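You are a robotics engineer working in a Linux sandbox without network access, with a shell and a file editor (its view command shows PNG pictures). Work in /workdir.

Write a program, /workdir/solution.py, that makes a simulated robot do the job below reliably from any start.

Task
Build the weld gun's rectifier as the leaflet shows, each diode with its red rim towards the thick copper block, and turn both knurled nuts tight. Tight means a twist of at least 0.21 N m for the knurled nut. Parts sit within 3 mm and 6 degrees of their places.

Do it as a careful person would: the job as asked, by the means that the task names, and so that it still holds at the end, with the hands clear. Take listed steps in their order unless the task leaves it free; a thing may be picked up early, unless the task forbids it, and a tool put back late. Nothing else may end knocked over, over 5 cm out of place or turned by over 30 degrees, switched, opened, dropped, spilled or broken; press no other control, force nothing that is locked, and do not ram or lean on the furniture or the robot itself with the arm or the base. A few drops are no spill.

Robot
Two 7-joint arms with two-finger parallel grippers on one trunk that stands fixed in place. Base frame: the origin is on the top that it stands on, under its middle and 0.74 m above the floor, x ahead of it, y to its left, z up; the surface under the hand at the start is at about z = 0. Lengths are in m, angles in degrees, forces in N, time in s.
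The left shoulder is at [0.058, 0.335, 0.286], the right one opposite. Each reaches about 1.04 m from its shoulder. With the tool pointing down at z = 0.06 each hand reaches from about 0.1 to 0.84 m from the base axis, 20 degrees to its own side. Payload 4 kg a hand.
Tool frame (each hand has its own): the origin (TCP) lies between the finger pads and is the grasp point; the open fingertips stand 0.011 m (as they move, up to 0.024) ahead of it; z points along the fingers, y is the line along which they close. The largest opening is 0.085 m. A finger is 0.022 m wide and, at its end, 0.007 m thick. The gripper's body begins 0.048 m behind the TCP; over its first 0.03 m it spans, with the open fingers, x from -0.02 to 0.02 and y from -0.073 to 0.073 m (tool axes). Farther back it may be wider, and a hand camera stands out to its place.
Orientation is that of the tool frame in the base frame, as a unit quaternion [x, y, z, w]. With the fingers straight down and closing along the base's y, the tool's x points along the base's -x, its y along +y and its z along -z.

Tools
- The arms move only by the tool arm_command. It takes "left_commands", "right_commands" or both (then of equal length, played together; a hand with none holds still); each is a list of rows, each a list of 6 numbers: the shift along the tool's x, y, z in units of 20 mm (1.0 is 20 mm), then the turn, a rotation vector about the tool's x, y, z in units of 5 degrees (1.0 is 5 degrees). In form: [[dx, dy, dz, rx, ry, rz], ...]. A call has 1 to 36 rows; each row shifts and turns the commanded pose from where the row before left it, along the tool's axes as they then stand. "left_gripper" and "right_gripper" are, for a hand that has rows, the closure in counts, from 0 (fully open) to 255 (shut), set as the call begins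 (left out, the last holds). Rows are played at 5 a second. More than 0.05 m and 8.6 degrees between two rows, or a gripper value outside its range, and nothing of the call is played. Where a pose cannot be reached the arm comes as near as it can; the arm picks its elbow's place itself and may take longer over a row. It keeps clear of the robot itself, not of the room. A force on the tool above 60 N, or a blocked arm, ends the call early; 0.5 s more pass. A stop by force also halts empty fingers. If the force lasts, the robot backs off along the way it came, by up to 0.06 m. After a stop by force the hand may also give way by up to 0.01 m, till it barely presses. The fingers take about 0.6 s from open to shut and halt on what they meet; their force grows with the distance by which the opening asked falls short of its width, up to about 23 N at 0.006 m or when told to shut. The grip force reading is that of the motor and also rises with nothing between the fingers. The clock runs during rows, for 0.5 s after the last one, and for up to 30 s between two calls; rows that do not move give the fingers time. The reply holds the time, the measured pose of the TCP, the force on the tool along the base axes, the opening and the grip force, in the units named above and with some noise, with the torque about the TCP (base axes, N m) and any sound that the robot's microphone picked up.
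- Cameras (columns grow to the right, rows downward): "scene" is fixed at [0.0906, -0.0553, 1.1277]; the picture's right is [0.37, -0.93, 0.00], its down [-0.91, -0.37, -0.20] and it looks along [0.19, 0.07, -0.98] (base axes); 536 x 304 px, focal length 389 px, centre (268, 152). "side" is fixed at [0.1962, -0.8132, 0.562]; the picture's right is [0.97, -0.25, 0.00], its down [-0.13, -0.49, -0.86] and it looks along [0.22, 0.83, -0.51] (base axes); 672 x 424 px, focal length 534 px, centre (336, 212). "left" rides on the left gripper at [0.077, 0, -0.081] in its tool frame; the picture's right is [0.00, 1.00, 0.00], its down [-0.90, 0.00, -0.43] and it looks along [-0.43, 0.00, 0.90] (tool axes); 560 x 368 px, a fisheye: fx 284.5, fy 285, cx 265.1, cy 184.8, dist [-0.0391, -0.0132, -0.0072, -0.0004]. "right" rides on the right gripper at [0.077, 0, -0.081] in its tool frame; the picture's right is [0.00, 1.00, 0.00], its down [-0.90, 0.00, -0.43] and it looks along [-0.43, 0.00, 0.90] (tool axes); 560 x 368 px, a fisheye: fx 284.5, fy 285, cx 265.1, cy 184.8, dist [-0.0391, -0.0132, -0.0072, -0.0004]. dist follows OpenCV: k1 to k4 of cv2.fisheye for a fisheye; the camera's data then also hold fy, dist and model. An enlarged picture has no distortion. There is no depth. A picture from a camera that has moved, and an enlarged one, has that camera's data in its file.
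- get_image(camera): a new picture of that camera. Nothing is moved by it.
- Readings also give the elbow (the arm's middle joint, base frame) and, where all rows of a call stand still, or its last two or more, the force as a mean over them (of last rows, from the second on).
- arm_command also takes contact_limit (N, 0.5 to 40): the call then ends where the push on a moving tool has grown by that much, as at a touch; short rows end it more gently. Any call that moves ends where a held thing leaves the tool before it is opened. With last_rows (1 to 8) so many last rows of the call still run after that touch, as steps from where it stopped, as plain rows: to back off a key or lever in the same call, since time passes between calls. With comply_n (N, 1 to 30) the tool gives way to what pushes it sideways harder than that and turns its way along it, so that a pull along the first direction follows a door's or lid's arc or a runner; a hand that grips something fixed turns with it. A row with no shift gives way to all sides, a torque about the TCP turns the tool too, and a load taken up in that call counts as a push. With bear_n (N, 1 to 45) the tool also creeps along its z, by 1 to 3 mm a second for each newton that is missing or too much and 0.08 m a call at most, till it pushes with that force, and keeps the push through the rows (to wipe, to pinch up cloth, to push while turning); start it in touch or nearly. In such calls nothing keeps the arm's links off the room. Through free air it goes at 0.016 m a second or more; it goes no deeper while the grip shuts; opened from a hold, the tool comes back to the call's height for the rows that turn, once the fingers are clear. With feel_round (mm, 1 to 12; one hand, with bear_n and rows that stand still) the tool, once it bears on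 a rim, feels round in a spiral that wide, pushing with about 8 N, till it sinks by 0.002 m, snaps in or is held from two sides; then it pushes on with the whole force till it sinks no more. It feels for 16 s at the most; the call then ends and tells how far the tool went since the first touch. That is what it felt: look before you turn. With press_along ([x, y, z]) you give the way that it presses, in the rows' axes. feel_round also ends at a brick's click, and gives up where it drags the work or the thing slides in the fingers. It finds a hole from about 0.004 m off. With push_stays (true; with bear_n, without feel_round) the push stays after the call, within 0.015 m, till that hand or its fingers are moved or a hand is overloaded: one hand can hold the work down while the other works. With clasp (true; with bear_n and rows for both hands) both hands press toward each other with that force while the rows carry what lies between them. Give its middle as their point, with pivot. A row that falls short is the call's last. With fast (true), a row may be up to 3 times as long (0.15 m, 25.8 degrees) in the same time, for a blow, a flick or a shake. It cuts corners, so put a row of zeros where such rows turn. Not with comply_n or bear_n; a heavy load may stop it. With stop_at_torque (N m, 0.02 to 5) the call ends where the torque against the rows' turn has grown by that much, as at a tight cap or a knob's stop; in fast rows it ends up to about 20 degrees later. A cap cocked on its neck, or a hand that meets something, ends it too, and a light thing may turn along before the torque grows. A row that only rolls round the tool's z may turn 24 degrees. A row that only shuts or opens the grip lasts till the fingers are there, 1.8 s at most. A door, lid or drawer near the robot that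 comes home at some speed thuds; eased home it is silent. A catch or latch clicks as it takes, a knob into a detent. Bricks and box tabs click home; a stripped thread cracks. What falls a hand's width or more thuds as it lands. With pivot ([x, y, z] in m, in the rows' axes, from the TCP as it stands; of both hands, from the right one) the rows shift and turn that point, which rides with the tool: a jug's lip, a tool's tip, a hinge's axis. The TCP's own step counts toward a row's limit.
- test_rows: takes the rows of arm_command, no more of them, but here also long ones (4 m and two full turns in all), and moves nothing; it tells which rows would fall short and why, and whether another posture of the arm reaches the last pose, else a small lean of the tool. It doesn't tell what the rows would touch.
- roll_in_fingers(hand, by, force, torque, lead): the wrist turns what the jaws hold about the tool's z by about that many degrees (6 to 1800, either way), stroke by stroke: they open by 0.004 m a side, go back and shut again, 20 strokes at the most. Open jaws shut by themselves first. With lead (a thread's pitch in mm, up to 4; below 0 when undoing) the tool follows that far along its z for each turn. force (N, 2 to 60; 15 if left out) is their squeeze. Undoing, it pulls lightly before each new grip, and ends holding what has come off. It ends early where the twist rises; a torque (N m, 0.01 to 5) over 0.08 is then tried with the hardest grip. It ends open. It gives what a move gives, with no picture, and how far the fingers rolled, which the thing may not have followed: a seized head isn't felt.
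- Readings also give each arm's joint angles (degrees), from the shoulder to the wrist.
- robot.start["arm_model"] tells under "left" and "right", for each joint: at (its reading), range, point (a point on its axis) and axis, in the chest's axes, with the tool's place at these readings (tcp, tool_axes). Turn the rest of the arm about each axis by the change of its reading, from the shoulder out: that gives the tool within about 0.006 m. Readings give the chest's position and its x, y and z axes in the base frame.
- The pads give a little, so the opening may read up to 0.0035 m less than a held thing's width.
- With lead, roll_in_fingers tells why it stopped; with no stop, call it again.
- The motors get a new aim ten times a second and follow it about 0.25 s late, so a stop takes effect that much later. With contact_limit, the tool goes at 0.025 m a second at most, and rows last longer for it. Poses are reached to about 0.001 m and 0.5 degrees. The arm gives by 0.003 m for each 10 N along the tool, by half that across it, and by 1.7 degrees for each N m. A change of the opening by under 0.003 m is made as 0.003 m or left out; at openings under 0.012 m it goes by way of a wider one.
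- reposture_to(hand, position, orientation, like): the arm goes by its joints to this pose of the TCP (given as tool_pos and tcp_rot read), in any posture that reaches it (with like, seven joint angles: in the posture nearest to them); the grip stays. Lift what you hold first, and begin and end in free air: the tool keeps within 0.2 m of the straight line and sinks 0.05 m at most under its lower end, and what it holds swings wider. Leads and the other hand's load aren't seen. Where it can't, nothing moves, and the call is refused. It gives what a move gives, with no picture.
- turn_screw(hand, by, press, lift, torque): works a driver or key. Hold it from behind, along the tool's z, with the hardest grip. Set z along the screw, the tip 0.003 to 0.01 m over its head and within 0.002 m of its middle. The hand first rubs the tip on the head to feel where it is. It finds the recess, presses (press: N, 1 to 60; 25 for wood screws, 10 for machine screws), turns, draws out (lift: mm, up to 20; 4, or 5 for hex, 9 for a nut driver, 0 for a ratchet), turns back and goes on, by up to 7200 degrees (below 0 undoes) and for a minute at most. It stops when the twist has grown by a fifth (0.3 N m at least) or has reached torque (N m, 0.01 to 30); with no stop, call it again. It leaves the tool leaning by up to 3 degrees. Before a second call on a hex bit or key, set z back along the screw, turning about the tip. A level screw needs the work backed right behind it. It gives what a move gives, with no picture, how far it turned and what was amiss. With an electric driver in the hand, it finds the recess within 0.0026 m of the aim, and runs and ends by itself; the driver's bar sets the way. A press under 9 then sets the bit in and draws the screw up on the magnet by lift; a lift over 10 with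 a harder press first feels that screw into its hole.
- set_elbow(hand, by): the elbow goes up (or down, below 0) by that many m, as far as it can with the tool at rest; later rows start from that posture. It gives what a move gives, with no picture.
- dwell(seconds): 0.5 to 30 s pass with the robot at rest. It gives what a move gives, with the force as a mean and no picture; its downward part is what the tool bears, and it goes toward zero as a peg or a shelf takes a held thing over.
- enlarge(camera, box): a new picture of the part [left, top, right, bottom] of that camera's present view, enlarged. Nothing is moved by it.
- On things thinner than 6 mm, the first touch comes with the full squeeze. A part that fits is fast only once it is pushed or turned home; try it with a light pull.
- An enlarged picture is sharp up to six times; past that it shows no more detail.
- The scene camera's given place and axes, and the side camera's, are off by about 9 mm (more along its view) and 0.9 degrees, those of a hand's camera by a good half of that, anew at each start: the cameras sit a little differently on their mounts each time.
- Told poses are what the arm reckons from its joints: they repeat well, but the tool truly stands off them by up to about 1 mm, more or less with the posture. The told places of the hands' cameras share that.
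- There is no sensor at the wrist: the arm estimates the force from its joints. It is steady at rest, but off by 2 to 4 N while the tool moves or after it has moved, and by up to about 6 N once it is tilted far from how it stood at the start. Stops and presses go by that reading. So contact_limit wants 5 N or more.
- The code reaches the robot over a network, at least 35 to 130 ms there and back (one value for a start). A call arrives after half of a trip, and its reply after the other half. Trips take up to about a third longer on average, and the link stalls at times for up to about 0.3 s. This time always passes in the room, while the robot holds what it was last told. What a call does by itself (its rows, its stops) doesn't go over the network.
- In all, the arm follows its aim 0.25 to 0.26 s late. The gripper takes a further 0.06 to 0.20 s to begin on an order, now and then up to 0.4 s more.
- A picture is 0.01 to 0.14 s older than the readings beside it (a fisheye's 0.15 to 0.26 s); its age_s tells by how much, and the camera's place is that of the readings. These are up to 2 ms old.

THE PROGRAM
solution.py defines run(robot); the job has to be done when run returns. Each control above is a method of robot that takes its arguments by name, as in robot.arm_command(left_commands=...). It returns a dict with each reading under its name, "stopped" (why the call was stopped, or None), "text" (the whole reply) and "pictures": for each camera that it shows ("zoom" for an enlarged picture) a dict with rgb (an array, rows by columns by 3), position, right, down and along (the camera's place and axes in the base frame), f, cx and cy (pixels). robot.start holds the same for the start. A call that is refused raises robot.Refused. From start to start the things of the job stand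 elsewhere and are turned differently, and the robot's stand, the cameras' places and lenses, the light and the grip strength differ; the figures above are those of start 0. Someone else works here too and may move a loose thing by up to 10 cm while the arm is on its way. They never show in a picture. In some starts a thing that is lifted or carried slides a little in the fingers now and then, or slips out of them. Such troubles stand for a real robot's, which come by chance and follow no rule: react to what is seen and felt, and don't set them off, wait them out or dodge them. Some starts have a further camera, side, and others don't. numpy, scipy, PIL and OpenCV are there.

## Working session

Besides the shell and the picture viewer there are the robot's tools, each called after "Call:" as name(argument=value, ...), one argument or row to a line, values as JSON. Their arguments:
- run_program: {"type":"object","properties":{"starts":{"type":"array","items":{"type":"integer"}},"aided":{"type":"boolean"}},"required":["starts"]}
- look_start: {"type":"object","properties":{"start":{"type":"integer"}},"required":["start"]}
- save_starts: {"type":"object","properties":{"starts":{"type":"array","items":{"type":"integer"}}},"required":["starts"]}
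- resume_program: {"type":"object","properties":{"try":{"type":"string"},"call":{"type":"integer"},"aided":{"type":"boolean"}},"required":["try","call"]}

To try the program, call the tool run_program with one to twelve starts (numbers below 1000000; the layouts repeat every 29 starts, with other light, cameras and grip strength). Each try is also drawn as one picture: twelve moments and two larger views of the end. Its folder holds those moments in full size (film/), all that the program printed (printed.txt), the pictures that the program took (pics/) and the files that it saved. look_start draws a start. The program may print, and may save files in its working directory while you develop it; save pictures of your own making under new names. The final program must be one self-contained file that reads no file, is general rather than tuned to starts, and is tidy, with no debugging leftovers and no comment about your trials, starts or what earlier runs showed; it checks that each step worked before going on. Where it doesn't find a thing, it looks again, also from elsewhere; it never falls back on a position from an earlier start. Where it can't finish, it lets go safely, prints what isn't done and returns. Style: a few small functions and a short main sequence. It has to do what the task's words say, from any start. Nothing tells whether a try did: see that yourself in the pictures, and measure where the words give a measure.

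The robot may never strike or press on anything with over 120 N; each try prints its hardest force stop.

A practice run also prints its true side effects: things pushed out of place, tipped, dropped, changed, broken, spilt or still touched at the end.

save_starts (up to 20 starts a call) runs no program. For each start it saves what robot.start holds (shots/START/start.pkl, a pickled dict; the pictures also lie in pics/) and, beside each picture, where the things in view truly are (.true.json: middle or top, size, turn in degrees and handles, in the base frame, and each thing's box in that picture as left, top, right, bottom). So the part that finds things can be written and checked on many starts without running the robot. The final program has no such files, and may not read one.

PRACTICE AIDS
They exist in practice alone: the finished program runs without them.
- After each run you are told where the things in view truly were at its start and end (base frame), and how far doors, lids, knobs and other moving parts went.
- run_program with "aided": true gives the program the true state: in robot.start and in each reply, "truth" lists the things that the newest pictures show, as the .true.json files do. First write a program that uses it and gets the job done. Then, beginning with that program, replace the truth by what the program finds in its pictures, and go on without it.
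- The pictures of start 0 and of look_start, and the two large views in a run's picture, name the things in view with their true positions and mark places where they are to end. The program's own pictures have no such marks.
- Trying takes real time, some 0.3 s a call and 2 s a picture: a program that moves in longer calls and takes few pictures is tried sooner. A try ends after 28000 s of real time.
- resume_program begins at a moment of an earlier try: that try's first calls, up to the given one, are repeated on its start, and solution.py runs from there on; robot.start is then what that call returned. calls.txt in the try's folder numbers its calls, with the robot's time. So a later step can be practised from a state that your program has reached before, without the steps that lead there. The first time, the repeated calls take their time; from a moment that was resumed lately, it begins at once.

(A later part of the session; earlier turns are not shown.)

Call:
resume_program(
  try="020_start124",
  call=538,
)

```text
start 124: the program ran to its end; ended at 1360 s after 72 calls; force stops 0; side effects: none; picture: runs/021_start124/film.png
truly, at the start (base frame, m): tie plate middle [0.354, 0.117, 0.056], turned 89.0 degrees; insulating sleeve middle [0.185, 0.319, 0.043], turned -90.0 degrees; insulating sleeve middle [0.185, 0.271, 0.043], turned -90.0 degrees; insulating board middle [0.38, 0.35, 0.016], turned -90.0 degrees; thin copper plate middle [0.317, 0.284, 0.006], turned -58.0 degrees; welding diode middle [0.113, 0.509, 0.007], turned 89.0 degrees; thick copper block middle [0.299, -0.264, 0.008], turned 101.0 degrees; welding diode middle [0.231, 0.103, 0.007], turned -22.0 degrees; thin copper plate middle [0.317, 0.473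, 0.006], turned -100.0 degrees; thrust puck middle [0.127, 0.0, 0.007], turned -133.0 degrees; disc spring middle [0.38, 0.015, 0.017], turned -90.0 degrees; steel yoke middle [0.412, -0.106, 0.006], turned -7.0 degrees; knurled nut middle [0.137, 0.239, 0.009], turned -107.0 degrees; knurled nut middle [0.137, -0.122, 0.009], turned -29.0 degrees; leaflet middle [0.596, 0.157, 0.133], turned -97.0 degrees
truly, at the end (base frame, m): tie plate middle [0.354, 0.116, 0.056], turned 87.0 degrees; insulating sleeve middle [0.356, 0.157, 0.05], turned -122.0 degrees; insulating sleeve middle [0.352, 0.073, 0.05], turned -105.0 degrees; insulating board middle [0.354, 0.116, 0.015], turned 88.0 degrees; thin copper plate middle [0.342, 0.117, 0.071], turned 87.0 degrees; welding diode middle [0.355, 0.114, 0.058], turned 72.0 degrees; thick copper block middle [0.367, 0.114, 0.047], turned 88.0 degrees; welding diode middle [0.353, 0.117, 0.032], turned -24.0 degrees; thin copper plate middle [0.342, 0.117, 0.023], turned 88.0 degrees; thrust puck middle [0.354, 0.116, 0.08], turned -76.0 degrees; disc spring middle [0.353, 0.116, 0.085], turned -108.0 degrees; steel yoke middle [0.354, 0.116, 0.094], turned 87.0 degrees; knurled nut middle [0.137, 0.239, 0.009], turned -107.0 degrees; knurled nut middle [0.352, 0.074, 0.108], turned -23.0 degrees; leaflet middle [0.596, 0.157, 0.133], turned -97.0 degrees
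start t1165 yaw -226.9 z 130.0 Tz 0.170 [ 1.9 -0.1  1.1] w 41.5 F 0.1 
free [0.23 0.17 0.22 0.15]
back t1174 yaw -226.8 z 129.5 Tz 0.090 [ 2.6 -2.3  1.9] w 41.5 F 0.1 
high0 shut t1176 yaw -226.8 z 129.6 Tz 0.070 [ 3.  -1.4  1.9] w 27.2 F 20.1 
    [0.2  0.18 0.19 0.15 0.15 0.17 0.19]
high0 end t1190 yaw 45.4 z 129.3 Tz 0.190 [4.4 0.7 1.7] w 27.2 F 19.6 
high0 open t1193 yaw 45.4 z 129.9 Tz 0.150 [2.1 0.4 2.5] w 41.5 F 0.1 
high1 shut t1198 yaw -226.7 z 129.8 Tz 0.220 [ 2.9 -1.1  1.7] w 27.2 F 19.7 
    [0.27 0.15 0.21 0.22 0.09 0.28 0.36]
high1 end t1212 yaw 45.5 z 130.0 Tz 0.360 [3.5 1.2 0.5] w 28.0 F 20.2 
high1 open t1214 yaw 45.5 z 129.8 Tz 0.200 [ 2.  -0.8  1.5] w 42.0 F 0.0 
high2 shut t1219 yaw -226.8 z 129.8 Tz 0.090 [ 1.5 -1.3  2.1] w 28.0 F 19.5 
    [ 0.23  0.1   0.15  0.09  0.2  -0.02  0.27]
high2 end t1234 yaw 45.4 z 130.1 Tz 0.270 [ 3.5 -2.   1.8] w 28.0 F 20.2 
high2 open t1236 yaw 45.3 z 129.9 Tz 0.170 [ 2.1 -0.8  2. ] w 42.0 F 0.1 
high3 shut t1241 yaw -226.8 z 129.7 Tz 0.190 [1.3 0.  0.6] w 28.0 F 19.8 
    [0.26 0.25 0.24 0.23 0.28 0.13 0.28]
high3 end t1255 yaw 45.5 z 130.4 Tz 0.280 [ 3.2 -2.7  2.7] w 28.0 F 19.9 
high3 open t1257 yaw 45.5 z 130.3 Tz 0.130 [ 1.5 -1.5  3.3] w 42.0 F 0.1 
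low0 shut t1263 yaw -226.8 z 125.0 Tz 0.210 [ 1.5 -2.8  3.4] w 27.5 F 20.1 
    [0.28 0.12 0.16 0.3  0.31 0.18 0.19]
low0 end t1278 yaw 45.8 z 125.1 Tz 0.190 [2.1 1.  1.4] w 27.5 F 19.7 
low0 open t1279 yaw 45.3 z 125.1 Tz 0.120 [1.3 1.7 0.8] w 41.5 F 0.0 
low1 shut t1285 yaw -226.7 z 125.4 Tz 0.100 [2.6 1.1 3.4] w 27.5 F 19.7 
    [0.22 0.27 0.14 0.29 0.11 0.11 0.17]
low1 end t1299 yaw 45.4 z 125.5 Tz 0.170 [2.  2.2 2.8] w 27.5 F 19.8 
low1 open t1301 yaw 45.4 z 125.4 Tz 0.080 [1.7 1.7 2.7] w 41.5 F 0.1 
roll60 0.33 t1312 yaw 43.3 z 125.2 Tz 0.150 [1.  0.5 2.2] w 42.0 F 0.1 
90.0
roll60 0.28 t1329 yaw -249.4 z 125.1 Tz 0.180 [2.4 1.5 1.3] w 42.5 F 0.0 the twist at the wrist rose to the torque asked for
17.0
roll60 0.24 t1357 yaw 27.5 z 124.8 Tz 0.100 [2.2 0.3 2.9] w 42.5 F 0.1 
90.0
```

```bash
cd /workdir && wc -l src/*.py && cat build.sh dbg.py dbg_end.py && cat src/a_geom.py src/b_parts.py
```

```text
  198 src/a_geom.py
  177 src/b_parts.py
  202 src/c_vision.py
  194 src/d_arm.py
  197 src/e_route.py
  235 src/f_find.py
  161 src/g_fallen.py
  181 src/h_plan.py
  388 src/i_handle.py
 1933 total
#!/bin/bash
# usage: build.sh [extra files]  -> solution.py
cd /workdir; cat src/[a-z]_*.py "$@" > solution.py; python3 -c "import ast;ast.parse(open('/workdir/solution.py').read())" && wc -l solution.py


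# DEBUG
import pickle, time
np.set_printoptions(precision=2, suppress=True, linewidth=200)
_D = dict(cell=None, n=0, t0=time.time())
_LOG = open('log.txt', 'w')
def _fmt(x):
    if isinstance(x, np.ndarray) and x.shape == (4, 4):
        return '(%.1f %.1f %.1f y%.1f t%.1f)' % (*x[:3, 3] * 1000, yaw_of(x), np.degrees(np.arccos(min(1, abs(x[2, 2])))))
    if isinstance(x, np.ndarray) and x.shape == (6,) and np.abs(x[:3]).max() < .2:
        return '[%.1f %.1f %.1f | %.1f %.1f %.1f]' % (*x[:3] * 1000, *x[3:])
    if isinstance(x, float): return '%.3f' % x
    return str(x)
def log(*a, picture=None, shape=None, fit=None, inspected=None):
    c = _D['cell']; tag = ''
    if inspected is not None:
        _D['n'] += 1; tag = '#%d' % _D['n']
        pics, kind, point, pose = inspected; ims = []
        for p in pics:
            im = p.smooth.clip(0, 255).astype(np.uint8).copy()
            if pose is not None:
                for u in visible_edges(p, kind.shape, pose, [])[1]: im[int(u[1] + .5), int(u[0] + .5)] = (255, 0, 255)
            ims.append(cv2.resize(im, None, fx=400 / im.shape[0], fy=400 / im.shape[0], interpolation=cv2.INTER_AREA)[:399])
        if ims: cv2.imwrite('see%03d.jpg' % _D['n'], np.hstack(ims)[..., ::-1])
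        plain = lambda shapes: [((s.planes, s.hulls, s.edges), f) for s, f in shapes]
        pickle.dump(dict(pics=[dict(vars(p), smooth=p.smooth.astype(np.float16), screens=plain(p.screens)) for p in pics], kind=kind.name, point=point, pose=pose,
                         parts=[(p.kind.name, p.pose, STEPS.index(p.step) if False else next((i for i, s in enumerate(STEPS) if s is p.step), None)) for p in c.parts],
                         fixed=plain(c.fixed), stands=plain(c.stands)), open('insp%03d.pkl' % _D['n'], 'wb'))
    if picture is not None:
        _D['n'] += 1; tag = '#%d' % _D['n']
        im = picture.smooth.clip(0, 255).astype(np.uint8).copy()
        for u in visible_edges(picture, shape, fit, [])[1]: im[int(u[1] + .5), int(u[0] + .5)] = (255, 0, 255)
        cv2.imwrite('see%03d.jpg' % _D['n'], im[..., ::-1])
    print('%.0f' % (c.readings['t'] if c else 0), *map(_fmt, a), tag, file=_LOG, flush=True)
_init = Cell.__init__
def _i(s, r): _D['cell'] = s; _init(s, r)
Cell.__init__ = _i
_call = Cell.call
def _c(s, control, **k):
    if s.readings['t'] > CAP: raise TimeoutError('cap')
    return _call(s, control, **k)
Cell.call = _c
CAP = 2200
_go = go
def go(arm, goal):
    _go(arm, goal)
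    e = np.linalg.norm(arm.read('elbow') - linkage(arm.side, posture(arm.side, arm.tool))[0])
    log(' go', arm.side[0], goal, 'elbow %.2f' % e, arm.read('joint angles').round().astype(int))
_run = run
def run(robot):
    import traceback
    try: _run(robot)
    except Exception as e:
        log(traceback.format_exc()); print('EXC', repr(e))
    log('real %.0f cpu %.0f' % (time.time() - _D['t0'], time.process_time()))
"""Builds the weld gun's rectifier with two arms, by sight and touch."""
from collections import namedtuple
from contextlib import contextmanager, suppress
from dataclasses import dataclass, replace
from functools import lru_cache
from itertools import islice, product

import cv2
import numpy as np
from scipy.ndimage import maximum_filter1d
from scipy.optimize import least_squares
from scipy.spatial.transform import Rotation

MM = 0.001


class Trouble(Exception):
    """A step did not work out."""


# ---------------------------------------------------------------- frames (4 x 4, metres and degrees)

def shift(x=0.0, y=0.0, z=0.0):
    frame = np.eye(4)
    frame[:3, 3] = x, y, z
    return frame


def turn(x=0.0, y=0.0, z=0.0):
    frame = np.eye(4)
    frame[:3, :3] = cv2.Rodrigues(np.radians([x, y, z], dtype=float))[0]
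    return frame


def inverse(frame):
    return np.linalg.inv(frame)


def moved(frame, points):
    return np.asarray(points) @ frame[:3, :3].T + frame[:3, 3]


def twist(six):
    return shift(*six[:3]) @ turn(*six[3:])


def six_of(frame):
    return np.r_[frame[:3, 3], Rotation.from_matrix(frame[:3, :3]).as_rotvec(degrees=True)]


def first(items):
    return items[0]


def unit(v):
    return v / np.maximum(np.linalg.norm(v, axis=-1, keepdims=True), 1e-12)


def wrap(angle):
    return (angle + 180) % 360 - 180


def bearing(v):
    return np.degrees(np.arctan2(v[1], v[0]))


def yaw_of(frame):
    return bearing(frame[:2, 0])


def tilt_of(frame):
    return np.degrees(np.arccos(min(frame[2, 2], 1.0)))


def lean_of(tool):
    return bearing([-tool[2, 2], tool[2, 0]])


def apart(a, b):
    """Distance of two frames as seen from above."""
    return np.linalg.norm(a[:2, 3] - b[:2, 3])


def flat(x, y, yaw=0.0, z=0.0):
    return shift(x, y, z) @ turn(z=yaw)


def levelled(frame, z):
    return flat(*frame[:2, 3], yaw_of(frame), z)


def raised(frame, by):
    return shift(z=by) @ frame


def aimed(start, end):
    """A frame at start whose z points at end."""
    v = np.subtract(end, start)
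    return flat(*start[:2], bearing(v), start[2]) @ turn(y=bearing([v[2], np.hypot(*v[:2])]))


def tool_frame(point, yaw, lean=0.0):
    """Fingers down, camera side towards yaw; with lean the fingers point towards that side."""
    return shift(*point) @ turn(z=yaw) @ turn(y=-lean) @ turn(x=180)


# ---------------------------------------------------------------- shapes (sizes in mm)

def box(x0, x1, y0, y1, z0, z1):
    return np.array([[x0, y0], [x1, y0], [x1, y1], [x0, y1]]) * MM, z0 * MM, z1 * MM


def disc(width, z0, z1, x=0.0, y=0.0):
    a = np.arange(24) * np.pi / 12
    return (np.c_[np.cos(a), np.sin(a)] * width / 2 * 1.004 + [x, y]) * MM, z0 * MM, z1 * MM


def outward(outline):
    along = unit(np.roll(outline, -1, 0) - outline)
    return np.c_[along[:, 1], -along[:, 0], np.zeros(len(outline))]


def prism_planes(outline, z0, z1):
    normals = outward(outline)
    return np.vstack([np.c_[normals, -(normals[:, :2] * outline).sum(1)], [0, 0, 1, -z1], [0, 0, -1, z0]])


def rim_edges(outline, z, side, hole=False):
    edges, face = [], np.array([0.0, 0.0, side])
    for a, b, normal in zip(outline, np.roll(outline, -1, 0), outward(outline)):
        count = max(1, int(np.linalg.norm(b - a) / (2.2 * MM)))
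        for s in (np.arange(count) + 0.5) / count:
            edges.append([[*(a + s * (b - a)), z], [*unit(b - a), 0], face, -face if hole else normal])
    return edges


def prism_edges(outline, z0, z1):
    edges, normals = rim_edges(outline, z1, 1) + rim_edges(outline, z0, -1), outward(outline)
    for p, before, after in zip(outline, np.roll(normals, 1, 0), normals):
        edges += [[[*p, z], [0, 0, 1], before, after] for z in np.arange(z0 + 1.5 * MM, z1 - MM, 2.5 * MM)]
    return edges


def solid(prisms, rims=(), rims_below=()):
    """A shape of upright convex prisms, with the rims (width, z, x, y) of holes in their upper or lower faces."""
    edges = [edge for prism in prisms for edge in prism_edges(*prism)]
    for side, group in ((1, rims), (-1, rims_below)):
        for width, z, *centre in group:
            edges += rim_edges(disc(width, z, z, *centre)[0], z * MM, side, hole=True)
    hulls = [np.array([[*p, z] for z in (z0, z1) for p in outline]) for outline, z0, z1 in prisms]
    return Shape([prism_planes(*prism) for prism in prisms], hulls, np.array(edges))


def joined(*pieces):
    """One shape of several, each with its frame."""
    edges = [np.concatenate([moved(frame, shape.edges[:, :1]), shape.edges[:, 1:] @ frame[:3, :3].T], axis=1)
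             for shape, frame in pieces]
    return Shape([planes @ inverse(frame) for shape, frame in pieces for planes in shape.planes],
                 [moved(frame, hull) for shape, frame in pieces for hull in shape.hulls], np.concatenate(edges))


class Shape:
    """Convex bodies, by their planes and their corners, and points on their edges with the tangent and both faces."""

    def __init__(self, planes, hulls, edges):
        self.planes, self.hulls, self.edges = planes, hulls, edges
        self.points, self.tangents, self.face_a, self.face_b = np.moveaxis(edges, 1, 0)
        self.sharp = (self.face_a * self.face_b).sum(1) < 0.5
        self.corners = np.vstack(hulls)
        self.middle = (self.corners.min(0) + self.corners.max(0)) / 2
        self.radius = np.linalg.norm(self.corners - self.middle, axis=1).max()
        self.height = self.corners[:, 2].max()
        cores = [hull.mean(0) for hull in hulls]
        self.probes = np.vstack([self.corners, cores, self.points[::1 + len(self.points) // 400]])

    def lowest(self, frame):
        return moved(frame, self.corners)[:, 2].min()

    def grounded(self, frame):
        """The frame put down on the bench, if it nearly is."""
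        return raised(frame, -self.lowest(frame)) if self.lowest(frame) < 3 * MM else frame

    def distance(self, points):
        """Lower bound of the points' distance from the shape."""
        return np.min([(points @ p[:, :3].T + p[:, 3]).max(-1) for p in self.planes], axis=0)

    def hides(self, points, eye, grow):
        """Which of the points the shape, grown by that much, hides from the eye."""
        hidden = np.zeros(len(points), bool)
        if (np.linalg.norm(np.cross(unit(points - eye), self.middle - eye), axis=1) > self.radius + 2 * grow).all():
            return hidden
        for planes in (p for p in self.planes if (p @ [*eye, 1]).max() > 0.012):
            start = points @ planes[:, :3].T + planes[:, 3] - grow
            rate = (eye - points) @ planes[:, :3].T + 1e-12
            cross = -start / rate
            enter = np.where(rate < 0, cross, 0).max(1).clip(0)
            hidden |= enter < np.where(rate > 0, cross, 1).min(1).clip(max=1)
        return hidden


# ---------------------------------------------------------------- the parts (sizes in mm)

# Ranges of brightness, redness and blueness, each as a log ratio to the bench's own blue.
COLOURS = {
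    'bench': [(-0.8, 0.32, -0.13, 0.11, -0.1, 0.1)],
    'black': [(-9, -0.45, 0.06, 0.33, -0.3, -0.03)],
    'green': [(-0.7, 9, -9, -0.03, -9, -0.38)],
    'copper': [(-0.3, 9, 0.45, 0.95, -0.72, -0.33), (0.35, 9, 0.23, 0.7, -0.65, -0.21)],
    'brown': [(-1.0, 0.08, 0.32, 0.72, -0.6, -0.25)],
    'pale': [(0.16, 9, 0.03, 0.36, -0.38, -0.1)],
    'blue': [(-9, 9, -9, -0.1, 0.13, 9)],
    'cream': [(-0.8, 9, 0.16, 0.42, -0.75, -0.32)],
    'brass': [(-1.0, 9, 0.22, 0.58, -9, -0.62), (0.3, 9, 0.2, 0.5, -9, -0.42)],
    'paper': [(0.0, 9, 0.19, 0.4, -0.42, -0.25)],
    'red': [(-0.8, 9, 0.55, 9, -0.36, 0.0)],
    'plain': [(-0.06, 0.06, -0.03, 0.03, -0.03, 0.03)],  # in ratio to the mark's own mean colour
}


def ring(width, z):
    a = np.arange(16) * np.pi / 8
    return np.c_[np.cos(a) * width / 2, np.sin(a) * width / 2, np.full(16, z)] * MM


def dots(xs, ys, zs):
    return np.array([[x, y, z] for x in xs for y in ys for z in zs]) * MM


def border(x, y, z):
    return np.vstack([dots(np.linspace(-x, x, 8), (-y, y), [z]), dots((-x, x), np.linspace(-y, y, 6)[1:-1], [z])])


@dataclass(frozen=True, eq=False)
class Kind:
    name: str
    count: int
    shape: Shape
    marks: tuple        # (colour, points, whether they have it); the first two find the part in a coarse picture
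    width: float        # between the fingers, which close along the part's y
    grip: tuple         # the middle of what the fingers hold
    tips: float = 2.0   # height of the fingertips over the part's underside
    yaws: tuple = (0,)  # the turns of the hand with which it can be held, besides those that its period gives
    period: int = 0     # the turn after which it looks the same; 0 for round parts
    faces: tuple = ()   # marks that tell its top from its underside
    lean: float = 20    # how far the hand may lean when it builds the part in
    lift: float = 0.03  # how far it has to rise to be free, in m
    spare: float = 14   # how much wider the fingers open
    pitches: tuple = (0, 65, 70, 180)  # it is set down level, else tipped so that it tilts over level, else on its back

    @property
    def gape(self):
        return min(self.width + self.spare, 85) * MM

    @property
    def over(self):
        """The frame of the part turned over."""
        return shift(z=self.shape.height) @ turn(y=180)


def copper(name, count, thick, nozzles):
    prisms = [box(-54, 54, -24, 24, 0, thick), box(-14, 14, 24, 48, 0, thick), disc(6, thick, thick + 4)]
    prisms += [box(x - 3.5, x + 3.5, 24, 42, 3, 9) for x in (-30, 30) if nozzles]
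    shape = solid(prisms, [(16, thick, 42), (16, thick, -42), (9.3, thick, 0, 36)],
                  [(16, 0, 42), (16, 0, -42), (9.3, 0, 0, 36)])
    marks = (('copper', border(50, 20, thick), True), ('copper', border(60, 30, thick / 2), False),
             ('copper', dots((-10, 10), (29, 36, 43), [thick]), True),
             ('brass', dots((-30, 30), (30, 34, 38), [6]), nozzles))
    faces = (('plain', np.vstack([ring(4, thick + 4), ring(16, thick)]), False),
             ('plain', np.vstack([ring(4, 0), ring(16, 0)]), True))
    return Kind(name, count, shape, marks, width=72, grip=(0, 12, thick / 2), yaws=(0, 180), period=360, faces=faces)


STUD_X, STUD_TOP, SLEEVE_TOP = 42, 111, 87.5
STUDS = [disc(*size, x) for x in (-STUD_X, STUD_X) for size in ((8, 12, STUD_TOP - 1), (6, STUD_TOP - 1, STUD_TOP))]
STUD_END = solid([disc(8, -11, -2.5), disc(6, -2.5, 0)], [(6, 0)])
STUD_TIP = Shape(STUD_END.planes, STUD_END.hulls, STUD_END.edges[STUD_END.face_a[:, 2] >= 0])
TIP_PLACES = dots((-STUD_X, STUD_X), [0], [112])
BASE = Kind('tie plate', 1, solid([box(-58, 58, -28, 28, 0, 12), *STUDS]),
            (('black', border(53, 23, 12), True), ('black', border(65, 35, 6), False)),
            width=8, grip=(STUD_X, 0, 85), tips=70, yaws=(90, 270), period=180, lift=0.012)
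SLEEVE = Kind('sleeve', 2, solid([disc(14, 0, 75)], [(9, 75)], [(9, 0)]),
              (('cream', dots([0], [0], range(8, 70, 6)), True), ('cream', ring(30, 75), False),
               ('cream', ring(11.5, 75), True)), width=14, grip=(0, 0, 59), tips=45, lean=56, lift=0.048,
              pitches=(0, 90))
BOARD = Kind('insulating board', 1,
             solid([box(-56, 56, -26, 26, 0, 4)], [(16, 4, 42), (16, 4, -42)], [(16, 0, 42), (16, 0, -42)]),
             (('green', border(52, 22, 4), True), ('green', border(62, 32, 2), False)),
             width=52, grip=(0, 0, 2), tips=-1, period=180, lift=0.02)
PLATE = copper('thin copper plate', 2, 8, nozzles=False)
BLOCK = copper('thick copper block', 1, 12, nozzles=True)
DIODE_SHAPE = solid([disc(33.8, 0, 2.3), disc(45, 2.3, 10.2), disc(48, 10.2, 13), disc(33.8, 13, 14)],
                    [(9, 14)], [(9, 0)])
DIODE = Kind('diode', 2, DIODE_SHAPE,
             (('red', ring(41, 13), True), ('red', ring(60, 8), False), ('pale', ring(20, 14), True)),
             width=48, grip=(0, 0, 7), faces=(('red', ring(40, 13), True), ('red', ring(39, 2), False)))
TURNED_DIODE = Kind('turned diode', 2, joined((DIODE_SHAPE, DIODE.over)),
                    (('pale', ring(39, 12), True), ('pale', ring(60, 8), False), ('red', ring(39, 12), False)),
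                    width=45, grip=(0, 0, 9), tips=6, faces=(('red', ring(39, 12), False), ('red', ring(40, 1), True)))
PUCK = Kind('thrust puck', 1, solid([disc(40, 0, 9.5), disc(13.5, 9.5, 14)], (), [(9, 0)]),
            (('brown', ring(32, 10), True), ('brown', ring(54, 5), False), ('brown', ring(8, 14), True)),
            width=40, grip=(0, 0, 5))
SPRING = Kind('disc spring', 1, solid([disc(44, 0, 2.5), disc(17, 2.5, 6)]),
              (('blue', ring(32, 4), True), ('blue', ring(54, 0), False)),
              width=44, grip=(0, 0, 1.5), tips=-2, lift=0.02)
YOKE = Kind('yoke', 1,
            solid([box(-58, 58, -14, 14, 0, 12)], [(10, 12, 42), (10, 12, -42)], [(10, 0, 42), (10, 0, -42)]),
            (('pale', border(54, 10, 12), True), ('pale', border(65, 21, 6), False)),
            width=28, grip=(0, 0, 6), period=180)
NUT = Kind('knurled nut', 2, solid([disc(17, 0, 6), disc(28, 6, 17)], [(10.3, 17)], [(10.3, 0)]),
           (('brass', ring(20, 17), True), ('brass', ring(42, 10), False)), width=28, grip=(0, 0, 11), tips=4, lean=2)
KINDS = (BASE, BLOCK, PLATE, BOARD, DIODE, YOKE, PUCK, SPRING, NUT, SLEEVE)

# What a part counts as when it lies on its other face.
TURNED_OVER = {DIODE: TURNED_DIODE, TURNED_DIODE: DIODE, SLEEVE: SLEEVE, BOARD: BOARD, YOKE: YOKE}

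# The leaflet's steps: each part, its place on the tie plate, and the height at which it meets what guides it there.
# A nut's place is where its thread begins.
Step = namedtuple('Step', 'kind place gate')
STEPS = [Step(kind, flat(x * MM, 0, yaw, z * MM), gate * MM) for kind, x, yaw, z, gate in (
    (SLEEVE, -STUD_X, 0, 12.5, STUD_TOP), (SLEEVE, STUD_X, 0, 12.5, STUD_TOP), (BOARD, 0, 0, 12.5, SLEEVE_TOP),
    (PLATE, 0, 0, 16.5, SLEEVE_TOP), (DIODE, 0, 0, 24.5, 28.5), (BLOCK, 0, 180, 38.5, SLEEVE_TOP),
    (TURNED_DIODE, 0, 0, 50.5, 54.5), (PLATE, 0, 0, 64.5, SLEEVE_TOP), (PUCK, 0, 0, 72.5, 76.5), (SPRING, 0, 0, 82, 86),
    (YOKE, 0, 0, 88, STUD_TOP), (NUT, -STUD_X, 0, 106.3, STUD_TOP), (NUT, STUD_X, 0, 106.3, STUD_TOP))]
NUT_SEAT, PITCH = 100 * MM, 1.25
TWISTS = (0.33, 0.28, 0.24)  # N m; the smaller ones are asked for where the fingers slip before the full one

# What the sleeves, the board and the spring are laid out on: its height and its shape.
STANDS = {SLEEVE: (6, solid([box(-19, 19, -19, 19, 0, 7), disc(8, 7, 40)])),
          BOARD: (14, solid([box(-50, 50, -20, 20, 0, 14)])),
          SPRING: (14, solid([box(-26, 26, -26, 26, 0, 8), disc(40, 8, 14)]))}

# The leaflet's frame lies under the middle of its lower edge, with x pointing behind it.
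LEAFLET = solid([(np.array([[0, 0], [195, 0], [147, 268]]) * MM, -212 * MM, 212 * MM)])
LEAFLET_UPRIGHT = turn(x=90)
WALL = solid([box(155, 255, -1000, 1000, 0, 450)])


def leaflet_marks(margin):
    """Paper within the leaflet's lower edge and bare bench around it."""
    along = np.linspace(margin - 210, 210 - margin, 8)
    return (('paper', dots([0.48 * margin], along, [0.88 * margin]), True), ('bench', dots([-margin], along, [0]), True),
            *(('bench', dots((0, 15, 30), [side * (210 + margin)], [0]), True) for side in (1, -1)),
            *(('paper', dots([0], [side * (210 - margin)], [0]) + np.outer((.05, .2, .35, .5, .65), [.147, 0, .266]), True)
              for side in (1, -1)))


@dataclass(eq=False)
class Part:
    kind: Kind
    pose: np.ndarray
    step: Step = None  # the step that it fills, once it is built in
    fallen: bool = False
    tight: bool = False

    @property
    def shape(self):
        return self.kind.shape

    @property
    def askew(self):
        return tilt_of(self.pose) > 0.1

    def counts_as(self, kind):
        return kind in (self.kind, TURNED_OVER.get(self.kind))

    def lay(self, pose):
        """Notes a measured pose in its plainest form: face up, y level if it is round, level if it nearly is."""
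        if pose[2, 2] < 0 and self.kind in TURNED_OVER:
            self.kind, pose = TURNED_OVER[self.kind], pose @ self.kind.over
        if tilt_of(pose) < 3:
            pose = levelled(pose, pose[2, 3])
        elif not self.kind.period:
            pose = min((pose @ turn(z=bearing(pose[2, :2]) + side) for side in (0, 180)),
                       key=lambda p: np.linalg.norm(p - pose))
        self.pose = self.shape.grounded(pose)
```

```bash
cd /workdir && cat src/d_arm.py src/e_route.py
```

```text
# ---------------------------------------------------------------- the arms

SHOULDERS = {'left': np.array([0.06, 0.33, 0.286]), 'right': np.array([0.06, -0.33, 0.286])}
UPPER_ARM, FOREARM, HAND = 0.4209, 0.3143, 0.3095
JOINT_RANGE = np.array([[-150, -60, 16, -160, 6, -158], [150, 120, 141, 160, 113, 158]])
ROW_UNITS = np.array([0.02] * 3 + [5.0] * 3)
OPEN = 85 * MM
MIDDLE = flat(0.4, 0)


def fingertips(opening):
    """How far the fingertips stand ahead of the TCP."""
    return np.interp(opening / MM, [0, 28.7, 51.6, 72.5, 85.3], [23.8, 23.6, 20.4, 15.5, 10.8]) * MM


@lru_cache(maxsize=None)
def hand_shape(opening_mm):
    half, tip = opening_mm / 2, fingertips(opening_mm * MM) / MM
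    wide = max(half + 31, 62)
    prisms = [box(-20, 20, -wide, wide, -100, -48), disc(80, -200, -100), box(66, 100, -15, 15, -114, -80),
              box(36, 80, -12, 12, -128, -100), box(-54, -36, -19, 19, -120, -83), box(33, 77, -46, 46, -162, -140)]
    prisms += [box(-20, 20, half, wide, -48, -30), box(-20, 20, -wide, -half, -48, -30)]
    for thick, back, front in ((7.5, tip - 16, tip), (15, tip - 36, tip - 16), (26, -30, tip - 36)):
        prisms += [box(-11, 11, half, half + thick, back, front), box(-11, 11, -half - thick, -half, back, front)]
    return solid(prisms)


def posture(side, tool):
    """Base, shoulder, elbow and three wrist angles for a tool frame, with the elbow up."""
    wrist = moved(tool, [0, 0, -HAND]) - SHOULDERS[side]
    elbow = np.arccos(np.clip((wrist @ wrist - UPPER_ARM ** 2 - FOREARM ** 2) / (2 * UPPER_ARM * FOREARM), -1, 1))
    shoulder = (bearing([wrist[2], np.hypot(*wrist[:2])])
                - bearing([UPPER_ARM + FOREARM * np.cos(elbow), FOREARM * np.sin(elbow)]))
    forearm = turn(z=bearing(wrist)) @ turn(y=shoulder + np.degrees(elbow))
    m = inverse(forearm) @ tool @ turn(z=180)
    return np.array([bearing(wrist), shoulder, np.degrees(elbow),
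                     bearing(m[:2, 2]), bearing([m[2, 2], np.hypot(*m[:2, 2])]), bearing([-m[2, 0], m[2, 1]])])


def reaches(side, tool, joints=6):
    angles = posture(side, tool)
    return ((angles > JOINT_RANGE[0]) & (angles < JOINT_RANGE[1]))[:joints].all()


def linkage(side, angles):
    """The elbow's place, the wrist's place and the tool frame of a posture."""
    elbow = shift(*SHOULDERS[side]) @ turn(z=angles[0]) @ turn(y=angles[1]) @ shift(z=UPPER_ARM)
    wrist = elbow @ turn(y=angles[2]) @ shift(z=FOREARM)
    tool = wrist @ turn(z=angles[3]) @ turn(y=angles[4]) @ turn(z=angles[5] + 180) @ shift(z=HAND)
    return elbow[:3, 3], wrist[:3, 3], tool


def line(start, end, step=0.04):
    """Frames along a straight move, the start left out."""
    change = six_of(inverse(start) @ end)
    count = 1 + int(max(np.linalg.norm(change[:3]) / step, np.linalg.norm(change[3:]) / min(8.0, 400 * step)))
    return [start @ twist(change * (i + 1) / count) for i in range(count)]


class Arm:
    def __init__(self, cell, side):
        self.cell, self.side = cell, side
        self.shoulder = SHOULDERS[side]
        self.lens = cell.robot.start['pictures'][side]
        self.camera = inverse(self.tool) @ Picture(self.lens).told
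        self.mount, self.bench = np.eye(4), None
        self.load, self.hold = None, None

    @property
    def gripping(self):
        return self.load is not None and (self.load.kind.width - 5) * MM < self.opening < self.load.kind.gape - 4 * MM

    def read(self, name):
        return np.array(self.cell.readings[f'{self.side}_{name}'])

    @property
    def tool(self):
        frame = shift(*self.read('tool_pos'))
        frame[:3, :3] = Rotation.from_quat(self.read('tcp_rot')).as_matrix()
        return frame

    @property
    def opening(self):
        return float(self.read('gripper_width'))

    @property
    def roll(self):
        return self.read('joint angles')[6] * (1 if self.side == 'left' else -1)

    @property
    def other(self):
        return next(arm for arm in self.cell.arms if arm is not self)

    def follow(self, frames, rest=1, **options):
        """Plays the frames as rows. Returns why the arm stopped early, if it did."""
        frames = [self.tool, *frames]
        rows = [(six_of(inverse(a) @ b) / ROW_UNITS).tolist() for a, b in zip(frames, frames[1:])] + [[0] * 6] * rest
        for i in range(0, len(rows), 36):
            stopped = self.cell.call('arm_command', **{f'{self.side}_commands': rows[i:i + 36]}, **options)
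            if stopped:
                return stopped
        return None

    def shun(self, goal):
        """Notes a pose that is not to be tried again for the present step."""
        self.cell.shunned.append((self, goal))

    def shuns(self, tool):
        return any(arm is self and np.abs(six_of(inverse(goal) @ tool) / ROW_UNITS).max() < 0.6
                   for arm, goal in self.cell.shunned)

    def slide(self, goal, step=0.03, **options):
        return self.follow(line(self.tool, goal, step), **options)

    def feel(self, goal, step=MM):
        """Goes towards the goal until it touches something. Returns whether it did."""
        return bool(self.slide(goal, step, contact_limit=7))

    def settle(self, goal, within=0.35 * MM):
        """Takes out what is left of the way. The motors ignore steps under a millimetre, so it comes from afar."""
        for _ in range(3):
            miss = six_of(inverse(self.tool) @ goal)
            if np.linalg.norm(miss[:2]) < within and abs(miss[2]) < 2 * within and np.abs(miss[3:]).max() < 0.4:
                break
            above = goal @ shift(z=-3 * MM)
            self.follow(line(self.tool, above, 0.01) + [above, goal], rest=2)

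    def jaws(self, opening):
        counts = np.interp(opening / MM, [0, 28.7, 51.6, 72.5, 85.3], [255, 170, 100, 40, 0])
        self.follow([], rest=3, **{f'{self.side}_gripper': int(counts)})

    def snapshot(self):
        data = self.cell.robot.get_image(camera=self.side)['pictures'][self.side]
        picture = Picture(data, self.mount, self.bench).blank([hand_of(self)])
        if self.bench is None:
            self.bench = picture.bench = bench_tone(picture)
        return picture

    def zoom(self, points, margin):
        """An enlarged picture of these points, with a margin in metres around them."""
        lens, frame = Picture(self.lens), self.tool @ self.camera @ self.mount
        pixels = lens.project(points, frame)
        margin = margin * lens.focal[0] / np.linalg.norm(points.mean(0) - frame[:3, 3])
        half = np.maximum(np.ptp(pixels, axis=0) / 2 + margin, 36)
        middle, size = (pixels.min(0) + pixels.max(0)) / 2, np.array(lens.open.shape[::-1])
        corners = np.r_[(middle - half).clip(0, size - 40), (middle + half).clip(40, size)]
        reply = self.cell.robot.enlarge(camera=self.side, box=[int(c) for c in corners])
        return Picture(reply['pictures']['zoom'], self.mount, self.bench)


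class Cell:
    """The robot and what it knows of the bench."""

    def __init__(self, robot):
        self.robot, self.readings = robot, dict(robot.start)
        self.arms = [Arm(self, side) for side in SHOULDERS]
        self.parts, self.stands, self.shunned = [], [], []
        self.lost_at, self.in_doubt = MIDDLE, False
        self.fixed = MAST + [(COLUMN, flat(*shoulder[:2])) for shoulder in SHOULDERS.values()]

    def call(self, control, **arguments):
        try:
            reply = getattr(self.robot, control)(**arguments)
        except self.robot.Refused as refusal:
            raise Trouble(f'{control} was refused: {refusal}') from refusal
        self.readings.update(reply)
        return reply['stopped']

    def things(self, *but):
        """The shapes of the parts that are not in a hand."""
        held = [arm.load for arm in self.arms]
        return [(part.shape, part.pose) for part in self.parts if part not in but and part not in held]

    def obstacles(self, *but):
        stands = [stand for stand in self.stands if all(apart(stand[1], part.pose) > 0.01 for part in but)]
        return self.fixed + stands + self.things(*but)

    @property
    def base(self):
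        return next(part for part in self.parts if part.kind is BASE)

    @property
    def stack(self):
        return [part for step in STEPS for part in self.parts if part.step is step]

    @property
    def step(self):
        """The first step of the leaflet that is not done."""
        return next((step for step in STEPS if all(part.step is not step for part in self.parts)), None)

    def place_of(self, step):
        return self.base.pose @ step.place


# ---------------------------------------------------------------- keeping clear and getting about

COLUMN = solid([disc(100, 0, 340)])
LINKS = [solid([disc(104, -50, length / MM + 50)]) for length in (UPPER_ARM, FOREARM, HAND - 0.24)]
MAST = [(solid([disc(100, 0, 80), box(-120, 62, -25, 25, 80, 102)]), np.eye(4)),
        (solid([disc(36, 0, 900)]), aimed([0, 0, 0.1], [-0.1, 0, 0.44]))]
LINK_RADIUS = 0.052
HEADROOM = 0.14
OVER_STUDS = (STUD_TOP + 14) * MM
CARRY_HEIGHTS = (0.03, 0.06, 0.095, OVER_STUDS)
BULGES = (0, 0.04, -0.04, 0.09, -0.09, 0.15, -0.15)
PARKED = np.array([0, 8, 50, 0, 60, 0])


def gap(shape, frame, obstacles):
    """The least distance between a shape and the obstacles, up to 5 cm."""
    least = 0.05
    for other, other_frame in obstacles:
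        into_other = inverse(other_frame) @ frame
        if other.distance(moved(into_other, shape.middle)) < shape.radius + least:
            least = min(least, other.distance(moved(into_other, shape.probes)).min(),
                        shape.distance(moved(inverse(into_other), other.probes)).min())
    return least


def hand_of(arm):
    return hand_shape(round(arm.opening / MM)), arm.tool


def links_of(side, elbow, tool):
    joints = SHOULDERS[side], elbow, moved(tool, [0, 0, -HAND]), tool[:3, 3]
    return [(link, aimed(a, b)) for link, a, b in zip(LINKS, joints, joints[1:])]


def body_of(arm):
    """The whole arm as obstacles."""
    return links_of(arm.side, arm.read('elbow'), arm.tool) + [hand_of(arm)]


@lru_cache(maxsize=None)
def parked_body(side):
    elbow, _, tool = linkage(side, PARKED)
    return links_of(side, elbow, tool)


def clearance(side, tool, opening, obstacles, load=None):
    """How much room an arm has in a pose; below zero if it collides."""
    elbow, wrist, _ = linkage(side, posture(side, tool))
    joints = SHOULDERS[side], elbow, wrist, moved(tool, [0, 0, -0.2])
    spine = np.vstack([np.linspace(a, b, 9)[1:] for a, b in zip(joints, joints[1:])])[2:]
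    hand = hand_shape(round(opening / MM))
    if hand.lowest(tool) < 0.5 * MM:
        return hand.lowest(tool) - 0.5 * MM
    links = min(other.distance(moved(inverse(frame), spine)).min() for other, frame in obstacles) - LINK_RADIUS
    return min(links, gap(hand, tool, obstacles), gap(load[0], tool @ load[1], obstacles) if load else 1.0)


def sweep(arm, start, end):
    """Frames along the move that turns all joints evenly."""
    side = arm.side
    a, b = posture(side, start), posture(side, end)
    a[5] = arm.roll + wrap(a[5] - arm.roll)
    fine = [linkage(side, q)[2] for q in np.linspace(a, b, 241)]
    steps = np.array([six_of(inverse(p) @ q) for p, q in zip(fine, fine[1:])])
    rows = np.maximum(np.linalg.norm(steps[:, :3], axis=1) / 0.04, np.linalg.norm(steps[:, 3:], axis=1) / 7.5)
    done = np.r_[0, np.cumsum(rows)]
    marks = np.interp(np.linspace(0, done[-1], 2 + int(done[-1]))[1:], done, np.linspace(0, 1, 241))
    return [linkage(side, a + (b - a) * s)[2] for s in marks]


def overhead(side, tool, height):
    """The pose lifted to a height, and moved along the arm's direction as far as its reach needs."""
    lifted = raised(tool, max(0.0, height - tool[2, 3]))
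    away = unit((moved(tool, [0, 0, -HAND]) - SHOULDERS[side]) * [1, 1, 0])
    for by in sorted(np.arange(-0.3, 0.15, 0.01), key=abs):
        if reaches(side, shift(*away * by) @ lifted, joints=5):
            return shift(*away * by) @ lifted
    return None


def curve(start, end, bulge, extra_turn):
    """Frames along a move that bulges to one side and turns evenly about the vertical, both ends included."""
    yaw, way = wrap(yaw_of(end) - yaw_of(start)) + extra_turn, (end - start)[:3, 3]
    rest, side = six_of(inverse(turn(z=yaw) @ start) @ end)[3:], bulge * unit(np.cross(way, [0, 0, 1]))
    count = 2 + int(max(np.hypot(np.linalg.norm(way), np.pi * bulge) / 0.02, np.hypot(yaw, np.linalg.norm(rest)) / 6))
    return [shift(*start[:3, 3] + s * way + np.sin(np.pi * s) * side) @ turn(z=s * yaw) @ shift(*-start[:3, 3])
            @ start @ turn(*s * rest) for s in np.linspace(0, 1, count)]


def curves(side, start, end):
    for bulge, extra_turn in product(BULGES, (0, 360, -360)):
        frames = curve(start, end, bulge, extra_turn)
        if all(reaches(side, tool) for tool in frames[3:]):
            yield frames


def low_routes(arm, goal, room):
    """Ways that keep the load just above the bench wherever there is room, those over the fewest things first."""
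    shape, things = arm.load.shape, arm.cell.obstacles()

    def at(tool, height):
        return raised(tool, height - shape.lowest(tool @ arm.hold))

    def cost(frames):
        return sum(1 + 5 * (gap(shape, at(tool, 0) @ arm.hold, things) < 6 * MM) for tool in frames[::2])

    for frames in sorted(curves(arm.side, at(arm.tool, CARRY_HEIGHTS[0]), at(goal, CARRY_HEIGHTS[0])), key=cost):
        heights = [next((h for h in CARRY_HEIGHTS if room(at(tool, h)) > 8 * MM), OVER_STUDS) for tool in frames]
        poses = [arm.tool, *map(at, frames, maximum_filter1d(heights, 3)), goal]
        yield [tool for a, b in zip(poses, poses[1:]) for tool in line(a, b, 0.022)]


def routes(arm, goal, room):
    """Ways to the goal, the plainest first."""
    here = arm.tool
    hang = moved(arm.hold, arm.load.shape.corners)[:, 2].max() if arm.load else 0.025
    if apart(here, goal) < (0.02 if arm.load else 0.1) and np.linalg.norm(six_of(inverse(here) @ goal)[3:]) < 30:
        yield line(here, goal, 0.03)
    if arm.load:
        yield from low_routes(arm, goal, room)
    ends = [(overhead(arm.side, here, height), overhead(arm.side, goal, height))
            for height in HEADROOM + hang + np.array([0, 0.07, 0.14, 0.21])]
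    ends = [(a, b) for a, b in ends if a is not None and b is not None]
    for a, b in ends:
        yield line(here, a, 0.03) + sweep(arm, a, b) + [b] + line(b, goal, 0.03)
    for a, b in ends[:2]:
        yield from (line(here, a, 0.03) + frames + line(b, goal, 0.03) for frames in curves(arm.side, a, b))


def best_route(arm, goal):
    obstacles = arm.cell.obstacles() + body_of(arm.other)
    load = arm.load and (arm.load.shape, arm.hold)

    def room(tool):
        return clearance(arm.side, tool, arm.opening, obstacles, load)

    wanted = min(9 * MM if load else 25 * MM, room(arm.tool), room(goal)) - 2 * MM
    best = min(0.0, room(arm.tool) - 5 * MM), None
    for frames in routes(arm, goal, room) if room(goal) > 0 and reaches(arm.side, goal) else ():
        least = min(map(room, frames))
        if least > max(wanted, MM):
            return frames
        best = max(best, (least, frames), key=first)
    return best[1]


def go(arm, goal):
    """Goes to the goal through free air."""
    frames = best_route(arm, goal)
    if frames is None:
        arm.shun(goal)
        raise Trouble(f'the {arm.side} hand has no free way')
    stopped = arm.follow(frames, rest=2)
    if stopped or np.linalg.norm(arm.tool[:3, 3] - goal[:3, 3]) > 0.015:
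        log('TEXT', arm.cell.readings['text'][:400], arm.tool, goal)
        raise Trouble(f'the {arm.side} hand did not get there: {stopped}')
    if not arm.load and np.linalg.norm(arm.read('elbow') - linkage(arm.side, posture(arm.side, goal))[0]) > 0.08:
        arm.cell.call('set_elbow', hand=arm.side, by=0.3)


def is_parked(arm):
    return np.linalg.norm(arm.tool[:3, 3] - linkage(arm.side, PARKED)[2][:3, 3]) < 0.03


def is_wound_up(arm):
    """Whether the arm has drifted far from the postures that its moves are planned for."""
    angles = arm.read('joint angles')
    return abs(angles[2]) > 65 or angles[5] < 0


def park(arm):
    """Takes the arm up out of the way, and unwinds it there."""
    home, angles = linkage(arm.side, PARKED)[2], np.insert(PARKED, 2, 0)
    if not is_parked(arm):
        try:
            go(arm, home)
        except Trouble:
            arm.slide(raised(arm.tool, max(0.0, 0.35 - arm.tool[2, 3])))
            if arm.tool[2, 3] < 0.3:
                raise
    if np.abs(arm.read('joint angles') - angles).max() > 15:
        arm.cell.call('reposture_to', hand=arm.side, position=home[:3, 3].tolist(), like=angles.tolist(),
                      orientation=Rotation.from_matrix(home[:3, :3]).as_quat().tolist())
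        log(' unwound', arm.side, arm.read('joint angles').round().astype(int))


def travel(arm, goal):
    """Goes to the goal with the other arm out of the way; a wound-up arm goes by way of its parking place."""
    park(arm.other)
    if is_wound_up(arm) and (arm.cell.in_doubt or not arm.load):
        park(arm)
    go(arm, goal)
    if is_wound_up(arm) and not arm.load:
        park(arm)
        go(arm, goal)
```

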